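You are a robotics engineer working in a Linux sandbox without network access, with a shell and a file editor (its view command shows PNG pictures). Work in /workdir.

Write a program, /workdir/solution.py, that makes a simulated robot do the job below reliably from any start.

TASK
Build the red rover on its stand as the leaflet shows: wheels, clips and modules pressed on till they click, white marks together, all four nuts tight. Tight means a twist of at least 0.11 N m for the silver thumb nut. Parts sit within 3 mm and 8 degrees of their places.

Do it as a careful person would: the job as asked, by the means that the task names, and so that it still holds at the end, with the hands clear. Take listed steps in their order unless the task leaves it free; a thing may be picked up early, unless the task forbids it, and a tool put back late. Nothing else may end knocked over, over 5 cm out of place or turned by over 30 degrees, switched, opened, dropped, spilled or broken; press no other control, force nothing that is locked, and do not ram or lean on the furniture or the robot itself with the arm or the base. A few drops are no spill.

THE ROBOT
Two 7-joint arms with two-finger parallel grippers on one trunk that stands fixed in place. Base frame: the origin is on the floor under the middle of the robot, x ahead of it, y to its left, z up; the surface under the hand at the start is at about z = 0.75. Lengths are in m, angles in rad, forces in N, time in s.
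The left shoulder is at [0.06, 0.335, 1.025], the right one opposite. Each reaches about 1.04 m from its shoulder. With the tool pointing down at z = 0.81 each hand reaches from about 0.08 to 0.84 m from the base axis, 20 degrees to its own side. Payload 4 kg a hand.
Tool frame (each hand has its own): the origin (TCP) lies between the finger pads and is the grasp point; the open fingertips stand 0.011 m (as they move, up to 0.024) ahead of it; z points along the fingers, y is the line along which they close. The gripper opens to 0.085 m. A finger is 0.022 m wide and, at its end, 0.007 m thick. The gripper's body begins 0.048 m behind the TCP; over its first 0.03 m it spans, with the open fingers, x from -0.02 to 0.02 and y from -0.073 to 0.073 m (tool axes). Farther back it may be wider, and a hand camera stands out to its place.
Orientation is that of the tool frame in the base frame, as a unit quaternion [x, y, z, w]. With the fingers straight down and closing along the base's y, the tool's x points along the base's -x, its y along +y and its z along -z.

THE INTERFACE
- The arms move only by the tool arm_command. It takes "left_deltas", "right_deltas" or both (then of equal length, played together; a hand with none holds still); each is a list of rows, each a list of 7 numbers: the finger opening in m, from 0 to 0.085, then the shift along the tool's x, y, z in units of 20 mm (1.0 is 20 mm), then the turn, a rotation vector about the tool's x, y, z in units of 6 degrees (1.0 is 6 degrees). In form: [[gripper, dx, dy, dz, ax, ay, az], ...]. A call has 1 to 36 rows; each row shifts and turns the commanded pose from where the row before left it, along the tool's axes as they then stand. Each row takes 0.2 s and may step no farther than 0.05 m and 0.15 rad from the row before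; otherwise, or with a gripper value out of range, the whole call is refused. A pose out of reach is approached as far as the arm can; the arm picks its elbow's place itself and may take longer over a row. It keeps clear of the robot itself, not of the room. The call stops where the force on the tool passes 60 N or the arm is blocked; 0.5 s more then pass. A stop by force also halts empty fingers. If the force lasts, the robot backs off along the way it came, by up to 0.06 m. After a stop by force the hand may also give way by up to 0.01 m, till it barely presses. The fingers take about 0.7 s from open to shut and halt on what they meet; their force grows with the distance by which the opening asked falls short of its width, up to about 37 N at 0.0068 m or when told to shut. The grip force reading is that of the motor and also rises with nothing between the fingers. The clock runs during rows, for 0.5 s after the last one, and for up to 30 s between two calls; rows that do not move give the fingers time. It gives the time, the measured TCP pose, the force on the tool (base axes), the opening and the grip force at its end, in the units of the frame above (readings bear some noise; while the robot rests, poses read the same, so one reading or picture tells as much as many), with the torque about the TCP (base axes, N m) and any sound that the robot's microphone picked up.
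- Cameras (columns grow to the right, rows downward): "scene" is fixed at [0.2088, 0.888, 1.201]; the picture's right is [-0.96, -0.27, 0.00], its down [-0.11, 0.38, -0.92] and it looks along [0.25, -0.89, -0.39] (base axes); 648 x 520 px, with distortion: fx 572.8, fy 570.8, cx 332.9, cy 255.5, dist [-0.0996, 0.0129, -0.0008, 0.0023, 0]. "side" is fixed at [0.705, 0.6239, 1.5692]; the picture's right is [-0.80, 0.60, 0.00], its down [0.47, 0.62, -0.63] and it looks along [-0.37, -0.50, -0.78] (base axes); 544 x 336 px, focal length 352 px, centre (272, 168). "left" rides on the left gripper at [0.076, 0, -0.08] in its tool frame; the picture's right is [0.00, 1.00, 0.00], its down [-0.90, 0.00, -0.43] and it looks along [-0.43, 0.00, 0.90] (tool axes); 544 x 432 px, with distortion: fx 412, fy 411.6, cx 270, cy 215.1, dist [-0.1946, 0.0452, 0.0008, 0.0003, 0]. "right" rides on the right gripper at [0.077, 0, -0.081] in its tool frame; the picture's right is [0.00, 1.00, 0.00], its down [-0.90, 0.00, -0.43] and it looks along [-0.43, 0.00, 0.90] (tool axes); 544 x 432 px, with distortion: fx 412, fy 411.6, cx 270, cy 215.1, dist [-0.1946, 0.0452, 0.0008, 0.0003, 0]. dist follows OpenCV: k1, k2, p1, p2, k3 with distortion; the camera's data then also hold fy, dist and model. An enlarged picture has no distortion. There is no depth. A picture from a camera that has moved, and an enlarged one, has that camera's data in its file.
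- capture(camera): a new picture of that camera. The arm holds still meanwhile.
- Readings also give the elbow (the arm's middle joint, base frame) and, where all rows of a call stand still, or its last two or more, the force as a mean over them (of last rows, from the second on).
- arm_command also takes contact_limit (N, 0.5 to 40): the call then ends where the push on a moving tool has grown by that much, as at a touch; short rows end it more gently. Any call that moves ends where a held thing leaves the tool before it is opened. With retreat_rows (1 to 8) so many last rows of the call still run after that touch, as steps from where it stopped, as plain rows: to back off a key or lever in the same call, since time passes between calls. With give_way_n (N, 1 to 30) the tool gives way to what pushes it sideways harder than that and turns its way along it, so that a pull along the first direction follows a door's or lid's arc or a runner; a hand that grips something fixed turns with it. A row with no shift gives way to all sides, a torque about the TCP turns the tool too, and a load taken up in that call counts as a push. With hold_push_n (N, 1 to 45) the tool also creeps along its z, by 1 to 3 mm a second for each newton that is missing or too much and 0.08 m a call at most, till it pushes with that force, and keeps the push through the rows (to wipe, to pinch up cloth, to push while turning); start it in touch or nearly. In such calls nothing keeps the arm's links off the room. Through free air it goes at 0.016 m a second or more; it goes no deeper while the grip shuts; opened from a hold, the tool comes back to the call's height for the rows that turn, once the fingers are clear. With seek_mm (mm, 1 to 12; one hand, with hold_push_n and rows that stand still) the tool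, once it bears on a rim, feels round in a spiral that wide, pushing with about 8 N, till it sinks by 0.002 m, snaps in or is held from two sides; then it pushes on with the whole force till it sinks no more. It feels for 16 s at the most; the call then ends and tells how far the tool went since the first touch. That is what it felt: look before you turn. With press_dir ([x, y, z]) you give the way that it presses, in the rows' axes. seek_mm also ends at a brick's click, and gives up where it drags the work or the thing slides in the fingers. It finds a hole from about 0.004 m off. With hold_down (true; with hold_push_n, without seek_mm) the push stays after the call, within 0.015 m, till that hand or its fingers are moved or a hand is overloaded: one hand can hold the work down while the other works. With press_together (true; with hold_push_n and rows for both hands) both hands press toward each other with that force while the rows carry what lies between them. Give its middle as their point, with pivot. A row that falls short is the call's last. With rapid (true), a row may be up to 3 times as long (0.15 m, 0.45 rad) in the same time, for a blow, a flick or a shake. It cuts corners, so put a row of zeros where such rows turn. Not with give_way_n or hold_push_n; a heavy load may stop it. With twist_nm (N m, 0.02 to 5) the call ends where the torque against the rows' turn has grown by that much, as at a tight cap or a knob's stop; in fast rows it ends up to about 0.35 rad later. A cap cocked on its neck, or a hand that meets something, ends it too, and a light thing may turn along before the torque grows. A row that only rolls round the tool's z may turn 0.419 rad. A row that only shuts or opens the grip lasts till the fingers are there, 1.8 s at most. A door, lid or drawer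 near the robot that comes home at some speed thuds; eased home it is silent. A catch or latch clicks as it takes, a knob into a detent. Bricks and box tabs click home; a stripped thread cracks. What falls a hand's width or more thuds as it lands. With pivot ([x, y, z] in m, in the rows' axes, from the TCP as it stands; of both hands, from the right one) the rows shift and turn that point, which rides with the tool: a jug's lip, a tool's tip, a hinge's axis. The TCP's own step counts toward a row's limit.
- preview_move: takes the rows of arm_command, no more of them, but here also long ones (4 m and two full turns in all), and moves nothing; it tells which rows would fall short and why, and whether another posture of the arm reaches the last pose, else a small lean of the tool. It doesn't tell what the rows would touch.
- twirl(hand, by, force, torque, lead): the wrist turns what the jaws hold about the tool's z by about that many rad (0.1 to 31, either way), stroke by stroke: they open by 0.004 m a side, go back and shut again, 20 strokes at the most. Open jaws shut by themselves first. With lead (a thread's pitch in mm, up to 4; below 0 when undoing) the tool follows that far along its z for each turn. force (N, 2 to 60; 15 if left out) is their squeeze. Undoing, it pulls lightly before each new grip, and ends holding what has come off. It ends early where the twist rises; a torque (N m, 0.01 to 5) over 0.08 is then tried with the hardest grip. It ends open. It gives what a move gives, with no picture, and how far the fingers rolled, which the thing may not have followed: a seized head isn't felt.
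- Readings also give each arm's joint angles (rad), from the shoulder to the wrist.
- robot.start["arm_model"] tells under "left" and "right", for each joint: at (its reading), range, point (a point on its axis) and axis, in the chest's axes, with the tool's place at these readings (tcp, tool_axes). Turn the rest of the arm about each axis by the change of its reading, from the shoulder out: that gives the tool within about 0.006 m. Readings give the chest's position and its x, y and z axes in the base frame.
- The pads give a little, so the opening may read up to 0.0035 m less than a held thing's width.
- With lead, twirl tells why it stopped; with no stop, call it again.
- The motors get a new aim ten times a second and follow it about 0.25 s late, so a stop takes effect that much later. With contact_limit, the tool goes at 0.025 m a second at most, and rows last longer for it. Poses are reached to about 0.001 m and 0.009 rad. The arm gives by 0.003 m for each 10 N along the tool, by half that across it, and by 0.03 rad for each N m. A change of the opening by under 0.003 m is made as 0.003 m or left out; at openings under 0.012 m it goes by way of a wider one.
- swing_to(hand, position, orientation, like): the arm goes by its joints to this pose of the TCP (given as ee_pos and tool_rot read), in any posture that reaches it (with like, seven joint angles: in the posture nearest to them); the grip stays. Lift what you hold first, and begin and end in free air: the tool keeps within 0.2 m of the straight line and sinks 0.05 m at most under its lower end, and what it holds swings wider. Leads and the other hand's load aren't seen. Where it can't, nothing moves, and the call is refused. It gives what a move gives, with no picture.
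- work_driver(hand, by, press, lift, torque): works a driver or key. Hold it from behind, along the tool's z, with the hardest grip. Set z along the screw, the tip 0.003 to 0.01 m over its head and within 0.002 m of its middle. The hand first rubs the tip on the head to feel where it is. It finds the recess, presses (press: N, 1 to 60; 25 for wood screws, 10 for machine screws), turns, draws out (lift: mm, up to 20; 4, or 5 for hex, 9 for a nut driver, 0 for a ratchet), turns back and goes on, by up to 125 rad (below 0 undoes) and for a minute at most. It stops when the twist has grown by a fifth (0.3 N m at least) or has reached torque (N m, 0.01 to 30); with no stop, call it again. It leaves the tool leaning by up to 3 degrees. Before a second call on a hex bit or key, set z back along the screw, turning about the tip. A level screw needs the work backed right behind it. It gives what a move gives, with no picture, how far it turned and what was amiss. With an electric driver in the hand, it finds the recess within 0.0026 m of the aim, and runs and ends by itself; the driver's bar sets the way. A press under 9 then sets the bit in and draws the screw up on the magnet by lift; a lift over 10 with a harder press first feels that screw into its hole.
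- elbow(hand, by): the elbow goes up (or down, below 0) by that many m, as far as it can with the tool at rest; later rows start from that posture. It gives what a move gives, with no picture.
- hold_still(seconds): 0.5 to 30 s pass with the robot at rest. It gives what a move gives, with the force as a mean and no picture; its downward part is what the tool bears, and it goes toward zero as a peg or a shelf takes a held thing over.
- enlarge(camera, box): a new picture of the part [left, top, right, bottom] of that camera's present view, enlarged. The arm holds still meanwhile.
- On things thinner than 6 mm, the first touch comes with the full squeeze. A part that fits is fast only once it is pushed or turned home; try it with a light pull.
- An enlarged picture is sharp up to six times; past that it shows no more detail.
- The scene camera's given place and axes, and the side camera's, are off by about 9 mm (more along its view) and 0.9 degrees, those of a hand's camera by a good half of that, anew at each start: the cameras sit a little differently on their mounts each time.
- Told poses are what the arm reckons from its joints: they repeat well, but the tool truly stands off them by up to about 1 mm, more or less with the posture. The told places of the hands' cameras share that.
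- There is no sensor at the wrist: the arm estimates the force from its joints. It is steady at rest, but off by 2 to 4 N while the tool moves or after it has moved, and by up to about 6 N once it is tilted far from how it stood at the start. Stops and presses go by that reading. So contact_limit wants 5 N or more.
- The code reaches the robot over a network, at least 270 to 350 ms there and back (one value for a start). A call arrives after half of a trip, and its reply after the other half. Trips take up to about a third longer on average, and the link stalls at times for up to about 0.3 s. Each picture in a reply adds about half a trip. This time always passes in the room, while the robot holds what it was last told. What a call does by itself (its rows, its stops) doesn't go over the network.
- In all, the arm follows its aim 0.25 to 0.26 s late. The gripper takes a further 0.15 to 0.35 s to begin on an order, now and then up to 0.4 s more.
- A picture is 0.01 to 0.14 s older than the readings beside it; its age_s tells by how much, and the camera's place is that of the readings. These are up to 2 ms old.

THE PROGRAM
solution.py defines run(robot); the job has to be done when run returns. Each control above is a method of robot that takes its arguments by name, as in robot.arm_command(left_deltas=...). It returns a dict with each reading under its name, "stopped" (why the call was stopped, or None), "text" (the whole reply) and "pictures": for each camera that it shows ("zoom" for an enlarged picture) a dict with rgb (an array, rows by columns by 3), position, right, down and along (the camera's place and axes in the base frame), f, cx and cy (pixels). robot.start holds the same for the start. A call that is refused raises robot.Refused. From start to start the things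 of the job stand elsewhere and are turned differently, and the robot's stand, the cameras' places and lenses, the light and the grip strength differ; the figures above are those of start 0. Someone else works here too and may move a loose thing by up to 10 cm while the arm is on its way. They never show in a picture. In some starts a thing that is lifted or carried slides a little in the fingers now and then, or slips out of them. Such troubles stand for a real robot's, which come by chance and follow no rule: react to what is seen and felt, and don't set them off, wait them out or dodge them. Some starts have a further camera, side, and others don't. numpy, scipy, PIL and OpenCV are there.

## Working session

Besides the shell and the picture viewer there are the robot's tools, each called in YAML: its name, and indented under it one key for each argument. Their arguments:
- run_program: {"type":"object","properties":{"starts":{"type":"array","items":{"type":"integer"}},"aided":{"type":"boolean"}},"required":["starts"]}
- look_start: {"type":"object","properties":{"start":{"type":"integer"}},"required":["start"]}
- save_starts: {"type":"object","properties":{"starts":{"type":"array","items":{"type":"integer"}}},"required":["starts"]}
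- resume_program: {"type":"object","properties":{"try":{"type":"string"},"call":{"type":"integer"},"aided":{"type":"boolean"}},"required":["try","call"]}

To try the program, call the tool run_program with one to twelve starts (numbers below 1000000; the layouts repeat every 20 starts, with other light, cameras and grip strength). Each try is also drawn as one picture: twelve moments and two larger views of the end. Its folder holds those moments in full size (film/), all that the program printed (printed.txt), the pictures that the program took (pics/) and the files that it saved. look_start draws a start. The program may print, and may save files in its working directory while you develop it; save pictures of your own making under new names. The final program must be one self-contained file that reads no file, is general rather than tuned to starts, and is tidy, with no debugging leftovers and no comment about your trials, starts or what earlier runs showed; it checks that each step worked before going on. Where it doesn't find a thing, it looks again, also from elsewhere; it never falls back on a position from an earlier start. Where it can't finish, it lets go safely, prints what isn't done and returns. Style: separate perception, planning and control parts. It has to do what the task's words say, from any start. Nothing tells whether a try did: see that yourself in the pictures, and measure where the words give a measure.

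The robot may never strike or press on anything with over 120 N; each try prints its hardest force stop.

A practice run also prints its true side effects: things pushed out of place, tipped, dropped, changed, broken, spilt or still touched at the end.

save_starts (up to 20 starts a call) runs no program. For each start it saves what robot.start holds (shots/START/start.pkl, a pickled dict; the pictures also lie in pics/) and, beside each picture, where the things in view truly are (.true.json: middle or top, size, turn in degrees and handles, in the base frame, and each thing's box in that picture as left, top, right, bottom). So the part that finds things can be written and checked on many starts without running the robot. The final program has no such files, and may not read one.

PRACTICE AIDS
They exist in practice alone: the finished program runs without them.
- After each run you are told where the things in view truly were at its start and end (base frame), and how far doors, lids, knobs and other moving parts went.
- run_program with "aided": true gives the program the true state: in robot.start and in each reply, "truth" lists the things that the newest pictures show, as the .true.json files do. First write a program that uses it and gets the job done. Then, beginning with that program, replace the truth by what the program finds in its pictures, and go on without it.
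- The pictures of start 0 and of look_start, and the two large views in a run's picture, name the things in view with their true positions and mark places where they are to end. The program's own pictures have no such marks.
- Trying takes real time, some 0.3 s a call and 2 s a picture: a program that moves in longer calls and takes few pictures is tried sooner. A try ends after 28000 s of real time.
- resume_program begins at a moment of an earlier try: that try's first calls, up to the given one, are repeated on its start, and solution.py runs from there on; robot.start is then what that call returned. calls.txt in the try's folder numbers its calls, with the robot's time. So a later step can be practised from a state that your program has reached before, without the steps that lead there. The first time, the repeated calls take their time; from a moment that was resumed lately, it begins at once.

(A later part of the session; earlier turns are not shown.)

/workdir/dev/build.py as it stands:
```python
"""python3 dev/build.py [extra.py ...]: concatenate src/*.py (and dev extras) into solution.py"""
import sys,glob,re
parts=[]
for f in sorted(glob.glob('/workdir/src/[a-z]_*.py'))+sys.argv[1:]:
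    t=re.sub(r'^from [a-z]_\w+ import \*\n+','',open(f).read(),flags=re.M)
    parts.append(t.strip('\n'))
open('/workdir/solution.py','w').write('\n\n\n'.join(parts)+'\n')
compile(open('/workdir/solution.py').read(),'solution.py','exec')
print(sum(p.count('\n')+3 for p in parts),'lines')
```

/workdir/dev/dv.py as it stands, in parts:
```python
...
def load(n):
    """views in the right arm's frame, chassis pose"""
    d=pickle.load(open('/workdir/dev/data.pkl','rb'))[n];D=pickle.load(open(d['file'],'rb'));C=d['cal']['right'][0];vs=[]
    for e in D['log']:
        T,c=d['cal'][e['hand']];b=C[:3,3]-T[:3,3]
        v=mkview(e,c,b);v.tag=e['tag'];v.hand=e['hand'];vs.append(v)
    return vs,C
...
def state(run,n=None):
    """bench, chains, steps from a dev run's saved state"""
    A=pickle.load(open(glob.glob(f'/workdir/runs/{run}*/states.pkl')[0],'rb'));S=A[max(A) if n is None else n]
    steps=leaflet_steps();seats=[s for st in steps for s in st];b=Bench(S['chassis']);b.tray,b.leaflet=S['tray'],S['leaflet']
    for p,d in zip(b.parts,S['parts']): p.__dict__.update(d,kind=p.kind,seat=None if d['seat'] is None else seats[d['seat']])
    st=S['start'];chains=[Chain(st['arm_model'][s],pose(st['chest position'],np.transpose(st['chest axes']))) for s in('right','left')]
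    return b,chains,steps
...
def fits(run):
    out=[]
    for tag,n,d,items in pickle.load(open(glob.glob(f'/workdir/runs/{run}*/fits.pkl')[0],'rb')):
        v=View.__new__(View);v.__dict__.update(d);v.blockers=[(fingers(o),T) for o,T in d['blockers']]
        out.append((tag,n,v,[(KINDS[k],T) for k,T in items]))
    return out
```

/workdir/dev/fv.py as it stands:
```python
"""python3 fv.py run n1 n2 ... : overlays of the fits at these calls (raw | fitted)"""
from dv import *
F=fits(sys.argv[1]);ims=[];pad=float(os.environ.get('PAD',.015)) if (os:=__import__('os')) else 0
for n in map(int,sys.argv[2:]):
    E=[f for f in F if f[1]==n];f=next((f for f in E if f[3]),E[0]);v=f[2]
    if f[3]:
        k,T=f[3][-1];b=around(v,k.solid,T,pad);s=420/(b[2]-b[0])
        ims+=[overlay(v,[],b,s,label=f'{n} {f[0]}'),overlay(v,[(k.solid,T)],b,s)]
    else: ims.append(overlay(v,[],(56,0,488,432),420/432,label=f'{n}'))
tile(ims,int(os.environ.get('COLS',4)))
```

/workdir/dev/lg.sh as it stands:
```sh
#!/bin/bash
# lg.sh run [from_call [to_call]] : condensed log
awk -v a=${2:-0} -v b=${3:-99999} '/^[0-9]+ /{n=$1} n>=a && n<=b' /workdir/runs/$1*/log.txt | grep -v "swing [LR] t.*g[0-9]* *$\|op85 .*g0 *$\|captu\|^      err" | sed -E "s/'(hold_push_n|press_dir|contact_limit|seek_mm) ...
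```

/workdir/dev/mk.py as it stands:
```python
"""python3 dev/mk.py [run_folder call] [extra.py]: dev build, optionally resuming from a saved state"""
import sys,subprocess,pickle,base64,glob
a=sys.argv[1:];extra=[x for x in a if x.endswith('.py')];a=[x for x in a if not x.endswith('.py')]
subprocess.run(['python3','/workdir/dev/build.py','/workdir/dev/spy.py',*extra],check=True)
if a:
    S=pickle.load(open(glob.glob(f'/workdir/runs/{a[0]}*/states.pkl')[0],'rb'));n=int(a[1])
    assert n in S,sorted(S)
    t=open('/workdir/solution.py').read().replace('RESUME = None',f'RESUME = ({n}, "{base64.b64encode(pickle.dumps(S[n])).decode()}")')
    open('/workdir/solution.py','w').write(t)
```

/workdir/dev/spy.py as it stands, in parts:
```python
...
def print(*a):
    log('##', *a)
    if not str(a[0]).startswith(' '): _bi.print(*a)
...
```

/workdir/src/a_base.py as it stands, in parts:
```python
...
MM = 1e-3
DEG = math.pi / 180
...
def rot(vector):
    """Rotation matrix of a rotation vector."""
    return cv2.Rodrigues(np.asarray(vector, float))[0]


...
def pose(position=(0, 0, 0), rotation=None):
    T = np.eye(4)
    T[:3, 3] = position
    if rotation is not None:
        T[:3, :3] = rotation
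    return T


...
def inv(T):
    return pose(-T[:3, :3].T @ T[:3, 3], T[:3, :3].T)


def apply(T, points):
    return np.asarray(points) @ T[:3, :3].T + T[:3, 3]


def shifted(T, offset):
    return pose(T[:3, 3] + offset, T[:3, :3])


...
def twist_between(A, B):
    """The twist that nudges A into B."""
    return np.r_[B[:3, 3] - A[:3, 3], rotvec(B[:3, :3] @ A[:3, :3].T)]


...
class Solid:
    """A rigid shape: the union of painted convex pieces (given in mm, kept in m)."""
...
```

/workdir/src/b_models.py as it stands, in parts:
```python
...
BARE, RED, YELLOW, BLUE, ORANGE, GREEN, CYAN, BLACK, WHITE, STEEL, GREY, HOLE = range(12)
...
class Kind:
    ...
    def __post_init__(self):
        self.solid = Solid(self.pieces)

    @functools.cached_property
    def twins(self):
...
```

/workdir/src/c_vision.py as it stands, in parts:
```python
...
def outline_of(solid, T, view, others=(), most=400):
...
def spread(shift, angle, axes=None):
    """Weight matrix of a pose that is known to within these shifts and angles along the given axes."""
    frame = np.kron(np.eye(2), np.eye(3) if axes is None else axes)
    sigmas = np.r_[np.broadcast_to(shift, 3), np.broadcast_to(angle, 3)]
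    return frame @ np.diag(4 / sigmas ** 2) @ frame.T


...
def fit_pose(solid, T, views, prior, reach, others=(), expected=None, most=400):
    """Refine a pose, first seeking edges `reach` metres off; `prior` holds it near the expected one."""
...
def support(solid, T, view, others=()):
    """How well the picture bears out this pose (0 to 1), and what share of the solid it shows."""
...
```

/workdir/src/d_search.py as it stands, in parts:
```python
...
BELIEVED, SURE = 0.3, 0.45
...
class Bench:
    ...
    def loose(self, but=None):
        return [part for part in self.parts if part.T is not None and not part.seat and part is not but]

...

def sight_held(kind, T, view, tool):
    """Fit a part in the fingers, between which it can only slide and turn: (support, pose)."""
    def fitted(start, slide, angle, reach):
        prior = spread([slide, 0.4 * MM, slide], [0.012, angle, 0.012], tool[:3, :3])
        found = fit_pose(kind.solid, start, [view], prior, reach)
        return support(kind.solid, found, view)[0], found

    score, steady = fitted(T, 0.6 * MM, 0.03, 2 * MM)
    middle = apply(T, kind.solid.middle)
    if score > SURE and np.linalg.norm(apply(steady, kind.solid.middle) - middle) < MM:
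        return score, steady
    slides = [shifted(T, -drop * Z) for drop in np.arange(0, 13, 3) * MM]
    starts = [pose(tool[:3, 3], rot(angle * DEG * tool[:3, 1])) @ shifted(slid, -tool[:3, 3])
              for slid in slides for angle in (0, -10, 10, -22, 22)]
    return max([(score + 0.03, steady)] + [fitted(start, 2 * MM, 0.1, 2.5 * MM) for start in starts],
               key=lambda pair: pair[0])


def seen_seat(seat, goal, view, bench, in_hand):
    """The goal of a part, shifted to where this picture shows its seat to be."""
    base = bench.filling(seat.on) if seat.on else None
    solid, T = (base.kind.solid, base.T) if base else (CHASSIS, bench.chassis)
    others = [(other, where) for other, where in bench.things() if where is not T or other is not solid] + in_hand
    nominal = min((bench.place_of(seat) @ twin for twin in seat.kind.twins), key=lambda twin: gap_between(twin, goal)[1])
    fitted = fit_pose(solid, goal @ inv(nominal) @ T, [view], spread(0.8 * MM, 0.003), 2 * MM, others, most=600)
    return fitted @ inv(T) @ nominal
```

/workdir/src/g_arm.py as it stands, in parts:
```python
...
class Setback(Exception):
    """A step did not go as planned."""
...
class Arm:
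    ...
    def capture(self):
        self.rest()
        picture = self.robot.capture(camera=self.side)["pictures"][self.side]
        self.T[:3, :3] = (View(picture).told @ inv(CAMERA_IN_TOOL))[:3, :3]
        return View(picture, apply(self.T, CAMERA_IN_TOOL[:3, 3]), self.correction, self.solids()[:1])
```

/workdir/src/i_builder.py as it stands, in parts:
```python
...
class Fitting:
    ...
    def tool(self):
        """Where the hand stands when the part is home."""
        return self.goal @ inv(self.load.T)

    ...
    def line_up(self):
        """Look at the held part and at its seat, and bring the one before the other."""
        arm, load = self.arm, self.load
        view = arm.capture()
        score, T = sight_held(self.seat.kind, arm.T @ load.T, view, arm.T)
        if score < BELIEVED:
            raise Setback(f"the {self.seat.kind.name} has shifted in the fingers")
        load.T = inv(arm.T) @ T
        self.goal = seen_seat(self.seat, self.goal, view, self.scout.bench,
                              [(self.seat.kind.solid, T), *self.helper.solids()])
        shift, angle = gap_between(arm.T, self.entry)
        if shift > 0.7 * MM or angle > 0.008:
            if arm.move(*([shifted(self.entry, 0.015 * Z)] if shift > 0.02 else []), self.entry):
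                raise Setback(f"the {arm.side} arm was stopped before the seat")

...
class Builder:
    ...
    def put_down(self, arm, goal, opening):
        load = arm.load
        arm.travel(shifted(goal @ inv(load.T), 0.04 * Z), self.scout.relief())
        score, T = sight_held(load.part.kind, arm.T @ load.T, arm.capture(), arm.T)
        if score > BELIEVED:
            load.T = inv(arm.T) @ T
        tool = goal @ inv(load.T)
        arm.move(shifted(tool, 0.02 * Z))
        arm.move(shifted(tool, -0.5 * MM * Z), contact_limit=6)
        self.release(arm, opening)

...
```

```bash
cd /workdir; export OMP_NUM_THREADS=1; python3 - <<'E'
import re
p='src/b_models.py';t=open(p).read()
t=t.replace("""        self.solid = Solid(self.pieces)
""","""        self.solid = Solid(self.pieces)
        self.shaded = Solid([(points, GREY if paint == WHITE else paint) for points, paint in self.pieces])
""")
open(p,'w').write(t)
p='src/d_search.py';t=open(p).read()
a=t.index('def sight_held');b=t.index('def seen_seat')
t=t[:a]+'''def sight_held(kind, T, view, tool):
    """Fit a part in the fingers, between which it can only slide and turn: (support, pose).

    It is taken to have stayed at T unless the picture clearly says otherwise.
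    """
    def edge_length(where):
        return outline_of(kind.shaded, where, view, most=4000).weights.sum() + 1

    def fitted(start, slide, angle, reach):
        prior = spread([slide, 0.4 * MM, slide], [0.012, angle, 0.012], tool[:3, :3])
        found = fit_pose(kind.shaded, start, [view], prior, reach)
        return support(kind.shaded, found, view)[0] * min(1, 1.1 * edge_length(found) / edge_length(T)), found

    score, steady = fitted(T, 0.6 * MM, 0.03, 2 * MM)
    middle = apply(T, kind.solid.middle)
    if score > SURE and np.linalg.norm(apply(steady, kind.solid.middle) - middle) < MM:
        return score, steady
    slides = [shifted(T, -drop * Z) for drop in np.arange(0, 13, 3) * MM]
    starts = [pose(tool[:3, 3], rot(angle * DEG * tool[:3, 1])) @ shifted(slid, -tool[:3, 3])
              for slid in slides for angle in (0, -10, 10, -22, 22)]
    best, moved = max((fitted(start, 2 * MM, 0.1, 2.5 * MM) for start in starts), key=lambda pair: pair[0])
    return (best, moved) if best > max(score + 0.05, BELIEVED) else (score, steady)


'''+t[b:]
open(p,'w').write(t)
p='src/i_builder.py';t=open(p).read()
t=t.replace('''        score, T = sight_held(self.seat.kind, arm.T @ load.T, view, arm.T)
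        if score < BELIEVED:
            raise Setback(f"the {self.seat.kind.name} has shifted in the fingers")
''','''        _, T = sight_held(self.seat.kind, arm.T @ load.T, view, arm.T)
''')
t=t.replace('''        score, T = sight_held(load.part.kind, arm.T @ load.T, arm.capture(), arm.T)
        if score > BELIEVED:
            load.T = inv(arm.T) @ T
''','''        _, T = sight_held(load.part.kind, arm.T @ load.T, arm.capture(), arm.T)
        load.T = inv(arm.T) @ T
''')
open(p,'w').write(t)
E
python3 dev/build.py; cat > dev/t18.py <<'E'
from dv import *
for run in sys.argv[1:]:
  for tag,n,v,items in fits(run):
    if tag!='held': continue
    k,T=items[0];tool=v.blockers[0][1];t=time.time()
    s,F=sight_held(k,T,v,tool);print(run,n,k.name,'%.2f'%s,(twist_between(T,F).reshape(2,3)@tool[:3,:3]).ravel()*1e3,'%.1f'%(time.time()-t))
E
cd dev; python3 t18.py 016; cd ..; python3 dev/mk.py 016 298
```

```text
2155 lines
016 281 line sensor 0.41 [-0.533 -0.021 -0.575  1.144 -3.235  0.652] 1.4
016 284 line sensor 0.41 [-0.186 -0.038 -0.113 -0.08   0.583  3.066] 1.3
016 311 spacer 0.33 [-0.069 -0.005 -0.055 -1.262  3.674 -0.265] 0.5
016 315 spacer 0.46 [-0.096  0.063 -0.067  0.841 -0.692  0.332] 0.0
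2268 lines
```

resume_program:
  try: "016_start0"
  call: 298

```text
start 0: the program ran to its end; ended at 1556 s after 203 calls; force stops 0; side effects: none; picture: runs/017_start0/film.png
truly, at the start (base frame, m): gear motor middle [0.303, 0.011, 0.77], turned 82.0 degrees; gear motor middle [0.539, 0.11, 0.775], turned -70.0 degrees; rover battery middle [0.465, 0.185, 0.766], turned 180.0 degrees; deck spacer middle [0.505, 0.408, 0.771], turned -57.0 degrees; deck spacer middle [0.396, 0.436, 0.771], turned -84.0 degrees; deck spacer middle [0.469, 0.256, 0.776], turned 40.0 degrees; deck spacer middle [0.478, 0.294, 0.776], turned 83.0 degrees; rover deck middle [0.557, -0.402, 0.777], turned 80.0 degrees; drive wheel middle [0.384, -0.17, 0.766], turned -70.0 degrees; drive wheel middle [0.441, 0.11, 0.766], turned 32.0 degrees; motor clip middle [0.317, -0.204, 0.766], turned -105.0 degrees; motor clip middle [0.316, -0.07, 0.766], turned -104.0 degrees; silver thumb nut middle [0.635, 0.33, 0.757], turned -138.0 degrees; silver thumb nut middle [0.496, 0.359, 0.762], turned -88.0 degrees; silver thumb nut middle [0.661, 0.243, 0.757], turned 122.0 degrees; silver thumb nut middle [0.359, 0.296, 0.762], turned -14.0 degrees
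truly, at the end (base frame, m): gear motor middle [0.495, -0.086, 0.792], turned -180.0 degrees; gear motor middle [0.495, 0.026, 0.792], turned 180.0 degrees; rover battery middle [0.44, -0.03, 0.792], turned 0.0 degrees; deck spacer middle [0.547, 0.018, 0.802], turned -11.0 degrees; deck spacer middle [0.376, 0.018, 0.802], turned 53.0 degrees; deck spacer middle [0.547, -0.078, 0.802], turned -37.0 degrees; deck spacer middle [0.375, -0.078, 0.802], turned 38.0 degrees; rover deck middle [0.461, -0.03, 0.835], turned 180.0 degrees; drive wheel middle [0.517, -0.107, 0.792], turned -9.0 degrees; drive wheel middle [0.517, 0.047, 0.791], turned 170.0 degrees; motor clip middle [0.498, 0.016, 0.795], turned 0.0 degrees; motor clip middle [0.498, -0.076, 0.795], turned -179.0 degrees; silver thumb nut middle [0.548, -0.078, 0.834], turned -1.0 degrees; silver thumb nut middle [0.305, 0.024, 0.761], turned -95.0 degrees; silver thumb nut middle [0.548, 0.018, 0.834], turned 47.0 degrees; silver thumb nut middle [0.361, 0.296, 0.762], turned -14.0 degrees
Trying again: the nut is not where it was.
Trying again: no way was found to fit the nut.
CRASH ast):
  File "solution.py", line 2261, in run
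    try: _run(SPY)
         ~~~~^^^^^
  File "solution.py", line 2151, in run
    builder.build()
    ~~~~~~~~~~~~~^^
  File "solution.py", line 2052, in build
    self.report(setback)
    ~~~~~~~~~~~^^^^^^^^^
  File "solution.py", line 2226, in report
    if self.fails >= FAILS: raise SystemExit
                            ^^^^^^^^^^^^^^^^
SystemExit
```

```bash
cd /workdir; W=420 dev/lg.sh 017 298 | grep -v "g37 *$\|g0 *$" | cut -c1-420
```

```text
 sight spacer 0.71 [ 0.1 -1.2 -0.3 -17.6 -7.9 2.9]
307 L x2 op25 d[-12.9 0.7 48.4] t791 p[504.1 408. 788.6] F[-0.2 -1.8 -0.5] w25.2 g0 {contact_limit: 8.0} 
 held spacer 0.33 tool axes [-0.1 -0. -0. -3.9 3.3 -1. ]
 seat [ 0.5 -1.3 -0.2 0.2 0.4 -0.8]
 held spacer 0.30 tool axes [-0. -0. -0. -2. -3.6 -0.5]
 seat [-0.1 -0.2 0.1 -0. 0.4 -0.2]
316 L x1 op0 d[-0.8 0. 0.4] t808 p[544.7 16.5 877.4] F[-0.2 -2.4 -0.7] w12.4 g36 
317 L x2 op0 d[-15.1 0.5 57.7] t811 p[545.4 16.4 819.3] F[-0.9 -1.6 4.7] w12.4 g37 {contact_limit: 10.0} 
 FIT spacer True missing 0.6 off [0.5 0.1 0.6]
## inspect (0.5679611023748237, 0.8861386138613861) [ 0.2 -0.1 0.1 1.9 -0.7 0.2]
=== spacer seat [-86. 48. 0.] L cost 0.8 w13 open[25. 21.] 0>0 from [468.8 255.3 796.8] to [546.1 -78.9 822.1] (3s)
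 sight spacer 0.67 [ 1.7 -0.9 -0. 0.1 -0. -3. ]
328 L x2 op25 d[-0.5 -0.3 50.3] t834 p[468.9 255.6 797.4] F[-0.5 -2.9 -0.8] w24.4 g0 {contact_limit: 8.0} 
330 L x2 op0 d[ -0.1 -0.2 -50. ] t837 p[469.2 255.3 847.8] F[-0.2 -2.2 -0.5] w12.0 g36 
 held spacer 0.42 tool axes [ 0.3 -0.1 0.2 -0.9 -0.9 0.1]
 seat [ 0.4 -0.3 -0.1 0.3 -0.4 0.6]
 held spacer 0.41 tool axes [ 0.1 -0. 0.1 -1. -2.1 0.1]
 seat [ 0.1 -0.2 0. 0.4 -0.5 -0.1]
337 L x2 op0 d[-0.1 -0.3 59.5] t850 p[546.4 -77.6 823.7] F[ 0.4 -2.9 1.6] w12.0 g37 {contact_limit: 10.0} 
 FIT spacer True missing 0.3 off [0.3 0.5 0.3]
## inspect (0.4671004426128946, 0.8779342723004695) [0.1 0.2 0.2 1.8 0.1 0.1]
=== spacer seat [ 86. -48. 0.] L cost 0.9 w13 open[25. 21.] 15v>15v from [396.5 435.6 749.8] to [374.1 17.1 780.2] (3s)
 sight spacer 0.52 [ 0.3 -0.3 -0. -0.2 -0.1 3.6]
348 L x2 op25 d[13.4 1. 47.9] t876 p[397.6 440.6 788.5] F[ 0. -2.7 0.3] w24.4 g0 {contact_limit: 8.0} 
 holder z [ 0. 2.6 -9.7] x [10. -0. -0.] gap 42
352 R x1 op0 d[0. 0. 0.] t887 p[ 300.2 -550.2 1100.2] F[0.5 0.9 0.6] w0.0 g19 
354 R x2 op0 d[-0. 16.1 57.9] t893 p[512.5 -37.5 818.8] F[0.3 0. 3. ] w0.0 g19 
355 R x1 op0 d[-0.4 4.5 17.9] t895 p[511.4 -37.4 805.1] F[ 1.1 -0.2 2.2] w0.0 g20 {contact_limit: 10.0} stopped in row 1: TOUCH 
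356 R x8 op0 d[0. 0. 0.] t897 p[511.4 -37.5 804.7] F[-10.7 -7.7 40.7] w0.0 g19 {hold_push_n: 40.0, , 'hold_down': 1.0} 
 held spacer 0.39 tool axes [ 0. -0.1 -0. -2. -4.8 0.5]
 seat [ 0.7 -0.4 0.8 -0.1 0.7 1.8]
 held spacer 0.41 tool axes [ 0.1 0. 0.1 -0.5 -0.8 0.1]
 seat [ 0.1 0. 0.1 -0. -0.2 0.7]
363 L x2 op0 d[14.4 1. 57.4] t909 p[369.5 15.4 819.7] F[ 0.4 -2.6 1.5] w12.0 g37 {contact_limit: 10.0} 
 FIT spacer True missing -0.5 off [-0.1 0.2 -0.5]
365 R x2 op0 d[ 0.3 -19.3 -72.5] t911 p[510.9 -37.6 880. ] F[ 0.8 -0.4 -0.3] w0.0 g20 
## inspect (0.48395685010646505, 0.9007633587786259) [ 0.4 0.3 0.4 -0.8 3.5 0. ]
=== spacer seat [86. 48. 0.] L cost 0.8 w13 open[25. 21.] 0>0 from [478.3 293. 796.8] to [374.1 -78.9 822.2] (4s)
 sight spacer 0.68 [ 1.6 -0.4 0. -0. -0.2 3.5]
377 L x2 op25 d[-0.5 -0.2 49.8] t938 p[478. 293.7 791.8] F[ 0.4 -1.2 -1.2] w24.8 g0 {contact_limit: 8.0} 
 holder z [-2.5 0.8 -9.7] x [ 8.4 5.1 -1.7] gap 48
382 R x2 op0 d[10.1 11.5 57.7] t949 p[517.3 -32.8 819.4] F[ 1.9 -0.6 0.5] w0.0 g19 
383 R x1 op0 d[ 3.9 4.1 18.2] t951 p[518. -32.8 806.4] F[ 1.5 -1.4 2.4] w0.0 g20 {contact_limit: 10.0} stopped in row 1: TOUCH 
384 R x8 op0 d[0. 0. 0.] t954 p[517.8 -32.8 805.7] F[-10. -9.9 39.5] w0.0 g19 {hold_push_n: 40.0, , 'hold_down': 1.0} 
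 held spacer 0.41 tool axes [ 0.1 0. 0. 0. -5.7 -0. ]
 seat [ 0.6 0.1 0.6 -0.1 -0. -0.2]
 held spacer 0.40 tool axes [ 0.1 0. 0.1 0.7 -3.5 0. ]
 seat [ 0.8 -0.2 0.7 0.1 0.5 -0.3]
390 L x2 op0 d[-0.6 -0.2 59.1] t963 p[374. -78.1 817.3] F[ 2. -2. 1.] w12.8 g37 {contact_limit: 10.0} 
 FIT spacer True missing -1.3 off [-0.2 0.3 -1.3]
392 R x2 op0 d[-12.4 -14.6 -72.5] t966 p[518. -32.9 881.2] F[ 1.5 0.1 -0.5] w0.0 g20 
## inspect (0.6231143882677745, 0.8817733990147784) [-0.6 0.3 -0.2 -1.4 1.7 0.1]
=== deck seat [ 0. 0. 46.] R cost 0.1 w14 open[26. 22.] 6v>0 from [ 556.2 -403.2 769.6] to [460.1 -30.9 826.2] (1s)
 sight deck 0.36 [ 1.7 0.1 -1. -8.1 -9.4 -2. ]
406 R x2 op26 d[ 5.3 -1.4 50.2] t1000 p[ 563.8 -403.8 795. ] F[ 0.8 -0.2 0. ] w26.4 g0 {contact_limit: 8.0} 
407 R x1 op0 d[0. 0. 0.] t1002 p[ 564.1 -403.7 795.5] F[ 1. 0.1 -0.3] w14.0 g36 
 held deck 0.51 tool axes [ 0.1 0.1 0.1 -0.4 -8.3 -3.7]
 seat [ 0.5 -0.1 0.1 0.1 -0. 0.1]
 held deck 0.48 tool axes [ 0. 0. 0. -3. -0.8 -0.5]
 seat [ 0.2 0. 0. -0. -0.1 0.5]
415 R x1 op0 d[-0.2 0. 17.3] t1014 p[460.9 -27.2 854.4] F[ 0.1 -2.9 2.7] w14.0 g37 {contact_limit: 10.0} 
 FIT deck True missing 0.6 off [-0. 0.5 0.6]
## inspect (0.44271173493795396, 0.9856115107913669) [ 0.3 0.2 0.1 2.8 -9.4 0.7]
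=== nut seat [-86. -48. 46.] L cost 0.9 w22 open[34. 31.] 0>0 from [660.2 242.6 749.8] to [546.1 17.1 826.1] (0s)
 sight nut 0.46 [ 0.7 -0. 0.1 -0. 0. 2. ]
427 L x2 op34 d[ 0. -0.4 50.7] t1036 p[660.3 242.7 780.7] F[ 0.5 -1.8 -1.3] w34.4 g0 {contact_limit: 8.0} 
 held nut 0.55 tool axes [-0.1 -0. -0.1 -0.1 -4.1 0.1]
 seat [-0.1 -0.1 0.1 0.1 -0.1 -0.1]
 held nut 0.56 tool axes [ 0. -0. -0.1 0.1 -3.9 0.1]
 seat [-0. 0. 0.1 -0.1 -0.2 -0.1]
437 L x1 op0 d[-0. -0.4 8.2] t1050 p[545.4 18. 861.9] F[ 2.4 -3.8 -0.8] w22.0 g37 {contact_limit: 5.0} 
## nut missing 5.019730792754122
438 twirl L t1113 p[546.7 17.9 859.3] F[ 0.5 -2.2 -1.4] w32.8 g0 {'by': 31.0, 'force': 15.0, 'torque': 0.2, 'lead': 1.0} fingers rolled: 16.406 / strokes: 6
## nut missing 2.4201763402223206
439 twirl L t1184 p[546.1 18.4 857.5] F[ 1.5 -3.1 -2.2] w33.5 g0 {'by': 31.0, 'force': 15.0, 'torque': 0.2, 'lead': 1.0} fingers rolled: 15.708 / strokes: 6
## nut missing 0.619979729702728
440 twirl L t1224 p[546.7 18.3 856.3] F[-0.7 -2.4 -0.1] w32.4 g0 {'by': 31.0, 'force': 15.0, 'torque': 0.2, 'lead': 1.0} the twist at the wrist rose to the torque asked for fingers rolled: 5.62 / strokes: 4 / stopped: the twist at the wrist rose to the torque asked for
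## nut missing -0.5798156828365433
 FIT nut True missing -0.6 off [ 2.3 0.6 -0.6]
## inspect (0.4515457979080463, 1.0) [ 1.1 0.2 0.6 0.7 3.8 -0. ]
=== nut seat [-86. 48. 46.] L cost 0.9 w22 open[34. 31.] 0>0 from [634.5 329.5 749.8] to [546.1 -78.9 826.1] (0s)
 sight nut 0.43 [ 0.4 -0.6 -0. -0. 0.1 -1.2]
451 L x2 op34 d[ 0.3 -0.4 50.2] t1246 p[633.5 330.2 780.2] F[ 0. -2.7 0.1] w34.4 g0 {contact_limit: 8.0} 
452 L x1 op0 d[0. 0. 0.] t1247 p[633.5 330.2 780.6] F[ 0. -2.5 0.5] w21.2 g36 
 held nut 0.54 tool axes [ 0.1 -0. 0.1 -0.4 -3.8 0. ]
 seat [ 0. 0.3 0. -0.2 0. 0.3]
 held nut 0.54 tool axes [-0. -0. -0.1 0. -2.9 -0.1]
 seat [ 0. 0. 0. -0. -0. 0.]
460 L x1 op0 d[-0.3 -0. 8.2] t1264 p[546.2 -78. 862.2] F[ 1.4 -3.3 -0.3] w21.2 g37 {contact_limit: 5.0} 
## nut missing 5.2526153499930555
461 twirl L t1336 p[546.1 -79.1 860.3] F[ 1.1 -2.5 -0.8] w32.4 g0 {'by': 31.0, 'force': 15.0, 'torque': 0.2, 'lead': 1.0} fingers rolled: 16.232 / strokes: 6
## nut missing 3.3525596052936537
462 twirl L t1408 p[546.7 -78.8 858.3] F[ 0.4 -2.4 -2.1] w32.4 g0 {'by': 31.0, 'force': 15.0, 'torque': 0.2, 'lead': 1.0} fingers rolled: 15.882 / strokes: 6
## nut missing 1.352772039024761
463 twirl L t1446 p[546.2 -79.1 858. ] F[ 0.5 -2.6 -2.3] w32.4 g0 {'by': 31.0, 'force': 15.0, 'torque': 0.2, 'lead': 1.0} the twist at the wrist rose to the torque asked for fingers rolled: 5.62 / strokes: 4 / stopped: the twist at the wrist rose to the torque asked for
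## nut missing 1.0525941528831535
 FIT nut True missing 1.1 off [ 1. -1.2 1.1]
## inspect (0.40017615846798055, 1.0) [ 1.3 -0.2 0.4 3.4 5. 0. ]
=== nut seat [ 86. -48. 46.] L cost 0.9 w22 open[34. 31.] 0>0 from [496.3 357.7 754.8] to [374.1 17.1 826.2] (0s)
 sight nut 0.50 [ 1.5 0. -0. -0. 0. 0.2]
474 L x2 op34 d[-0.8 0.1 49.8] t1470 p[496.2 358.4 786. ] F[-0.3 -2.8 -1.6] w33.5 g0 {contact_limit: 8.0} 
 held nut 0.51 tool axes [-0.2 0. -0.2 0. -1.4 0.1]
 seat [ 0. 0.5 -0.1 -0. -0.2 -0.6]
 held nut 0.56 tool axes [ 0. 0. -0.1 0.1 -4.3 0.1]
 seat [-0.1 -0. -0.1 0. -0.1 0.1]
483 L x1 op0 d[-0.5 0.4 8.3] t1492 p[372.4 18.1 866.2] F[ 0.8 -4.1 -0.9] w22.0 g37 {contact_limit: 5.0} stopped in row 1: TOUCH 
## nut missing 8.988185232564698
484 twirl L t1511 p[373.3 16.4 863.6] F[ 1.1 -2.9 -2. ] w0.0 g29 {'by': 31.0, 'force': 15.0, 'torque': 0.2, 'lead': 1.0} the grip shut on nothing fingers rolled: 1.047 / strokes: 1 / stopped: the grip shut on nothing
## nut missing 6.388461941102393
485 twirl L t1514 p[373.3 16.4 863.6] F[ 1.1 -2.8 -1.9] w0.0 g30 {'by': 31.0, 'force': 15.0, 'torque': 0.2, 'lead': 1.0} the jaws are shut, and hold nothing fingers rolled: 0.0 / strokes: 0 / stopped: the jaws are shut, and hold nothing
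## nut missing 6.388461941102393
486 twirl L t1516 p[373.3 16.4 863.6] F[ 1.1 -2.8 -2. ] w0.0 g30 {'by': 31.0, 'force': 15.0, 'torque': 0.2, 'lead': 1.0} the jaws are shut, and hold nothing fingers rolled: 0.0 / strokes: 0 / stopped: the jaws are shut, and hold nothing
## nut missing 6.388461941102393
 FIT nut True missing 6.4 off [ 0.3 -1.8 6.4]
## inspect (0.10422125385619833, 1.0) [-0.4 0. 0.1 -0.6 -2.2 0. ]
=== nut seat [86. 48. 46.] R cost 1.6 w22 open[34. 31.] 1>0 from [ 491.9 -423.5 749.3] to [374.1 -78.9 826.2] (0s)
 sight nut 0.07 [-0.1 0.3 0.2 -2.7 -0.8 -0. ]
## Trying again: the nut is not where it was.
## Trying again: no way was found to fit the nut.
Traceback (most recent call last):
 File "solution.py", line 2050, in build
 self.advance(seats)
 ~~~~~~~~~~~~^^^^^^^
 File "solution.py", line 2064, in advance
 raise Setback(f"no way was found to fit the {seats[0].kind.name}")
<run_path>.Setback: no way was found to fit the nut

During handling of the above exception, another exception occurred:

Traceback (most recent call last):
 File "solution.py", line 2261, in run
 try: _run(SPY)
 ~~~~^^^^^
 File "solution.py", line 2151, in run
 builder.build()
 ~~~~~~~~~~~~~^^
 File "solution.py", line 2052, in build
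 self.report(setback)
 ~~~~~~~~~~~^^^^^^^^^
 File "solution.py", line 2226, in report
 if self.fails >= FAILS: raise SystemExit
 ^^^^^^^^^^^^^^^^
SystemExit

real 1251 s, cpu 33 s
```

```bash
cd /workdir; export OMP_NUM_THREADS=1; python3 dev/build.py; tail -40 runs/017_start0/log.txt | head -24 | cut -c1-150; cd dev; cat > t19.py <<'E'
from dv import *
A=pickle.load(open(glob.glob(f'/workdir/runs/{sys.argv[1]}*/states.pkl')[0],'rb'));print(sorted(A))
b,ch,steps=state(sys.argv[1],int(sys.argv[2]) if len(sys.argv)>2 else None)
for p in b.loose(): print(p.kind.name,p.middle*1e3,p.T[2,:3])
E
python3 t19.py 017; PAD=.03 COLS=6 python3 fv.py 017 424 435 $(grep captu ../runs/017_start0/log.txt | tail -9 | cut -d' ' -f1)
```

```text
2155 lines
489 arm_c L x1 op85 d[0. 0. 0.] t1521 p[372.7  16.9 938.7] F[ 1.7 -2.6 -1.9] w85.3 g0   
491 captu L pic32   
##    inspect (0.10422125385619833, 1.0) [-0.4  0.   0.1 -0.6 -2.2  0. ]
=== nut seat [86. 48. 46.] R cost 1.6 w22 open[34. 31.] 1>0 from [ 491.9 -423.5  749.3] to [374.1 -78.9 826.2] (0s)
492 swing L t1528 p[ 299.   550.2 1099.5] F[ 1.4 -3.9 -1.3] w85.3 g0   
493 swing R t1536 p[ 491.7 -424.   858.2] F[ 0.5 -2.1  1.2] w85.3 g0   
495 captu R pic33   
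   sight nut 0.07 [-0.1  0.3  0.2 -2.7 -0.8 -0. ]
## Trying again: the nut is not where it was.
496 swing R t1543 p[ 450.7 -434.6 1047.4] F[-0.5  0.2 -1. ] w85.3 g0   
498 captu R pic34   
499 swing R t1554 p[ 535.  -423.2 1047.2] F[ 1.   0.9 -0.5] w85.3 g0   
501 captu R pic35   
## Trying again: no way was found to fit the nut.
Traceback (most recent call last):
  File "solution.py", line 2050, in build
    self.advance(seats)
    ~~~~~~~~~~~~^^^^^^^
  File "solution.py", line 2064, in advance
    raise Setback(f"no way was found to fit the {seats[0].kind.name}")
<run_path>.Setback: no way was found to fit the nut

During handling of the above exception, another exception occurred:

[299, 322, 342, 371, 398, 420, 445, 468, 491, 501]
controller [ 488.791 -243.98   763.587] [ 0. -0.  1.]
sonar [ 402.877 -265.346  763.243] [1. 0. 0.]
beacon [ 497.108 -169.015  764.663] [ 1.  0. -0.]
nut [ 512.516 -400.522  764.892] [-0.383  0.924 -0.022]Traceback (most recent call last):
  File "/workdir/dev/fv.py", line 5, in <module>
    E=[f for f in F if f[1]==n];f=next((f for f in E if f[3]),E[0]);v=f[2]
                                                              ~^^^
IndexError: list index out of range
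```

View /workdir/runs/017_start0/film.png

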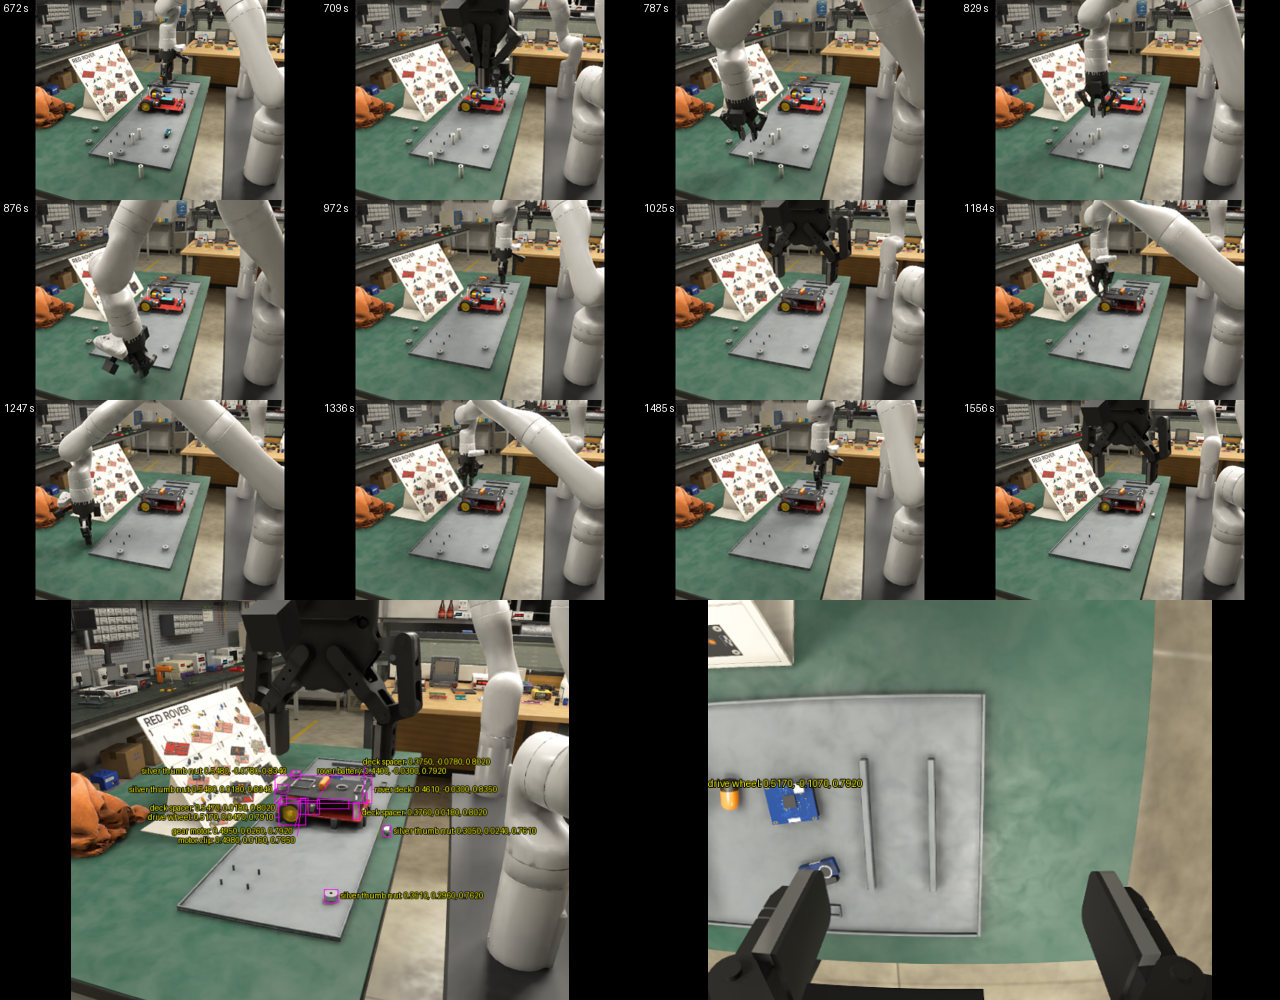

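```bash
cd /workdir
cat dev/t13.py; cat dev/x1.py | head -40; ls runs/011*; python3 -c "
import pickle;d=pickle.load(open('/workdir/dev/data.pkl','rb'));print({k:v['file'] for k,v in d.items()})"
```

```text
from dv import *
NAMES={'gear motor':MOTOR,'rover battery':BATTERY,'deck spacer':SPACER,'rover deck':DECK,'drive wheel':WHEEL,'motor clip':CLIP,'silver thumb nut':NUT}
if __name__=='__main__':
  for k in KIT: print(k.name,[r[2,:3].round(2).tolist() for r in k.rests])
  for n in map(int,sys.argv[1:]):
    vs,C=load(n);b=Bench(C);t=time.time();s,b.leaflet=find_leaflet(vs,b);print(n,'leaflet',round(s,2),(inv(C)@b.leaflet)[:3,3],round(heading(inv(C)@b.leaflet)/DEG,1),'%.1fs'%(time.time()-t))
    tr=truth(n)
    for k,c in KIT.items():
        t=time.time();f=find_parts(k,c+1,vs,b);out=''
        for (s,T),p in zip(f,[p for p in b.parts if p.kind is k]+[None]):
            m=apply(T,k.solid.middle);e=[m-x['centre'] for x in tr if NAMES[x['name']] is k];e=min(e,key=np.linalg.norm)*1e3 if e else None
            out+=f' | {s:.2f}'+(f' e{np.round(e,1)}' if e is not None and p else f' {m.round(3)}')+(f' t{min(k.tipped(T,r) for r in k.rests)/DEG:.0f}' if p else ' (next)')
            if p: p.T=T
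        print(f'  {k.name:11s}{time.time()-t:4.1f}s',out)
    pickle.dump([p.T for p in b.parts]+[b.leaflet],open(f'/workdir/dev/found{n}.pkl','wb'))
import pickle
LOG=[]
def red_spot(views,level):
    xs,ys=np.arange(0.15,0.9,0.005),np.arange(-0.6,0.6,0.005)
    grid=np.stack([*np.meshgrid(xs,ys,indexing='ij'),np.full((len(xs),len(ys)),level)],-1)
    red,seen=np.zeros((2,*grid.shape[:2]),np.float32)
    for v in views:
        px=v.project(grid);ins=v.inside(px);u,w=np.clip(np.round(px),0,v.size-1).astype(int).transpose(2,0,1)
        red+=ins*v.paints[RED,w,u];seen+=ins
    m=red/np.maximum(seen,1)
    s=cv2.GaussianBlur(m,(0,0),9)-cv2.GaussianBlur(m,(0,0),24)
    return grid[np.unravel_index(s.argmax(),s.shape)]
def first_fit(view,c):
    T=find_chassis(view,c)[1];return pose(T[:3,3],rot(heading(T)*Z))
def run(robot):
    arms={s:Arm(robot,s) for s in('left','right')}
    c=red_spot([View(p) for p in robot.start['pictures'].values()],.781)
    obst=[(Solid([box((-500,500),(-900,900),(-100,90),BARE)]),pose(c)),(Solid([box((190,500),(-900,900),(0,220),BARE)]),pose(c))]
    def go(a,G):
        if room_round(hand_solids(a.opening),G,obst,.02)<.012: return False
        p=route(a.chain,a.T,a.q,G,hand_solids(a.opening),obst)
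        if p is None: return False
        if not np.allclose(p[0],a.T): a.follow(straight(a.T,p[0]))
        try: a.swing(p[1])
        except robot.Refused as x: print('refused',x);return False
        if not np.allclose(p[1],G): a.follow(straight(a.T,G))
        return True
    def look(a,P,d,yaw,sl,tag):
        for G in viewpoints(a.chain,P,d,yaw*DEG,sl*DEG)[:40]:
            if go(a,G): break
        else: print('no view',tag);return
        T0=a.T;v=a.capture();a.note(robot.hold_still(seconds=.5));LOG.append(dict(tag=tag,hand=a.side,T0=T0,G=G,T=a.T,q=a.q,w=a.width,pic=a.latest));return v
    def park(a): go(a,pose(np.array([.3,0,1.1])+.55*a.outward,upright_tool(-100*DEG if a.side=='left' else -170*DEG)))
    park(arms['left']);T=None;cal={}
    for a in(arms['right'],arms['left']):
        sg=1 if a.side=='right' else -1
        vs=[]
        for yaw,sl in([(0,25),(-90,25),(-180,25),(-270,65)] if sg>0 else [(-90,65),(0,25),(-180,25),(-270,25)]):
            v=look(a,c,.32,yaw,sl,'chassis')
            if v: vs.append(v)
runs/011_start0:
calls.txt
film
film.png
fits.pkl
log.txt
pics
printed.txt
solution.py
states.pkl

runs/011_start1:
calls.txt
film
film.png
fits.pkl
log.txt
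pics
printed.txt
solution.py
states.pkl

runs/011_start2:
calls.txt
film
film.png
fits.pkl
log.txt
pics
printed.txt
solution.py
states.pkl
{0: '/workdir/runs/009_start0/survey.pkl', 4: '/workdir/runs/009_start4/survey.pkl', 1: '/workdir/runs/010_start1/survey.pkl', 10: '/workdir/runs/010_start10/survey.pkl', 2: '/workdir/runs/010_start2/survey.pkl', 3: '/workdir/runs/010_start3/survey.pkl', 5: '/workdir/runs/010_start5/survey.pkl', 6: '/workdir/runs/010_start6/survey.pkl', 7: '/workdir/runs/010_start7/survey.pkl', 8: '/workdir/runs/010_start8/survey.pkl', 9: '/workdir/runs/010_start9/survey.pkl'}
```

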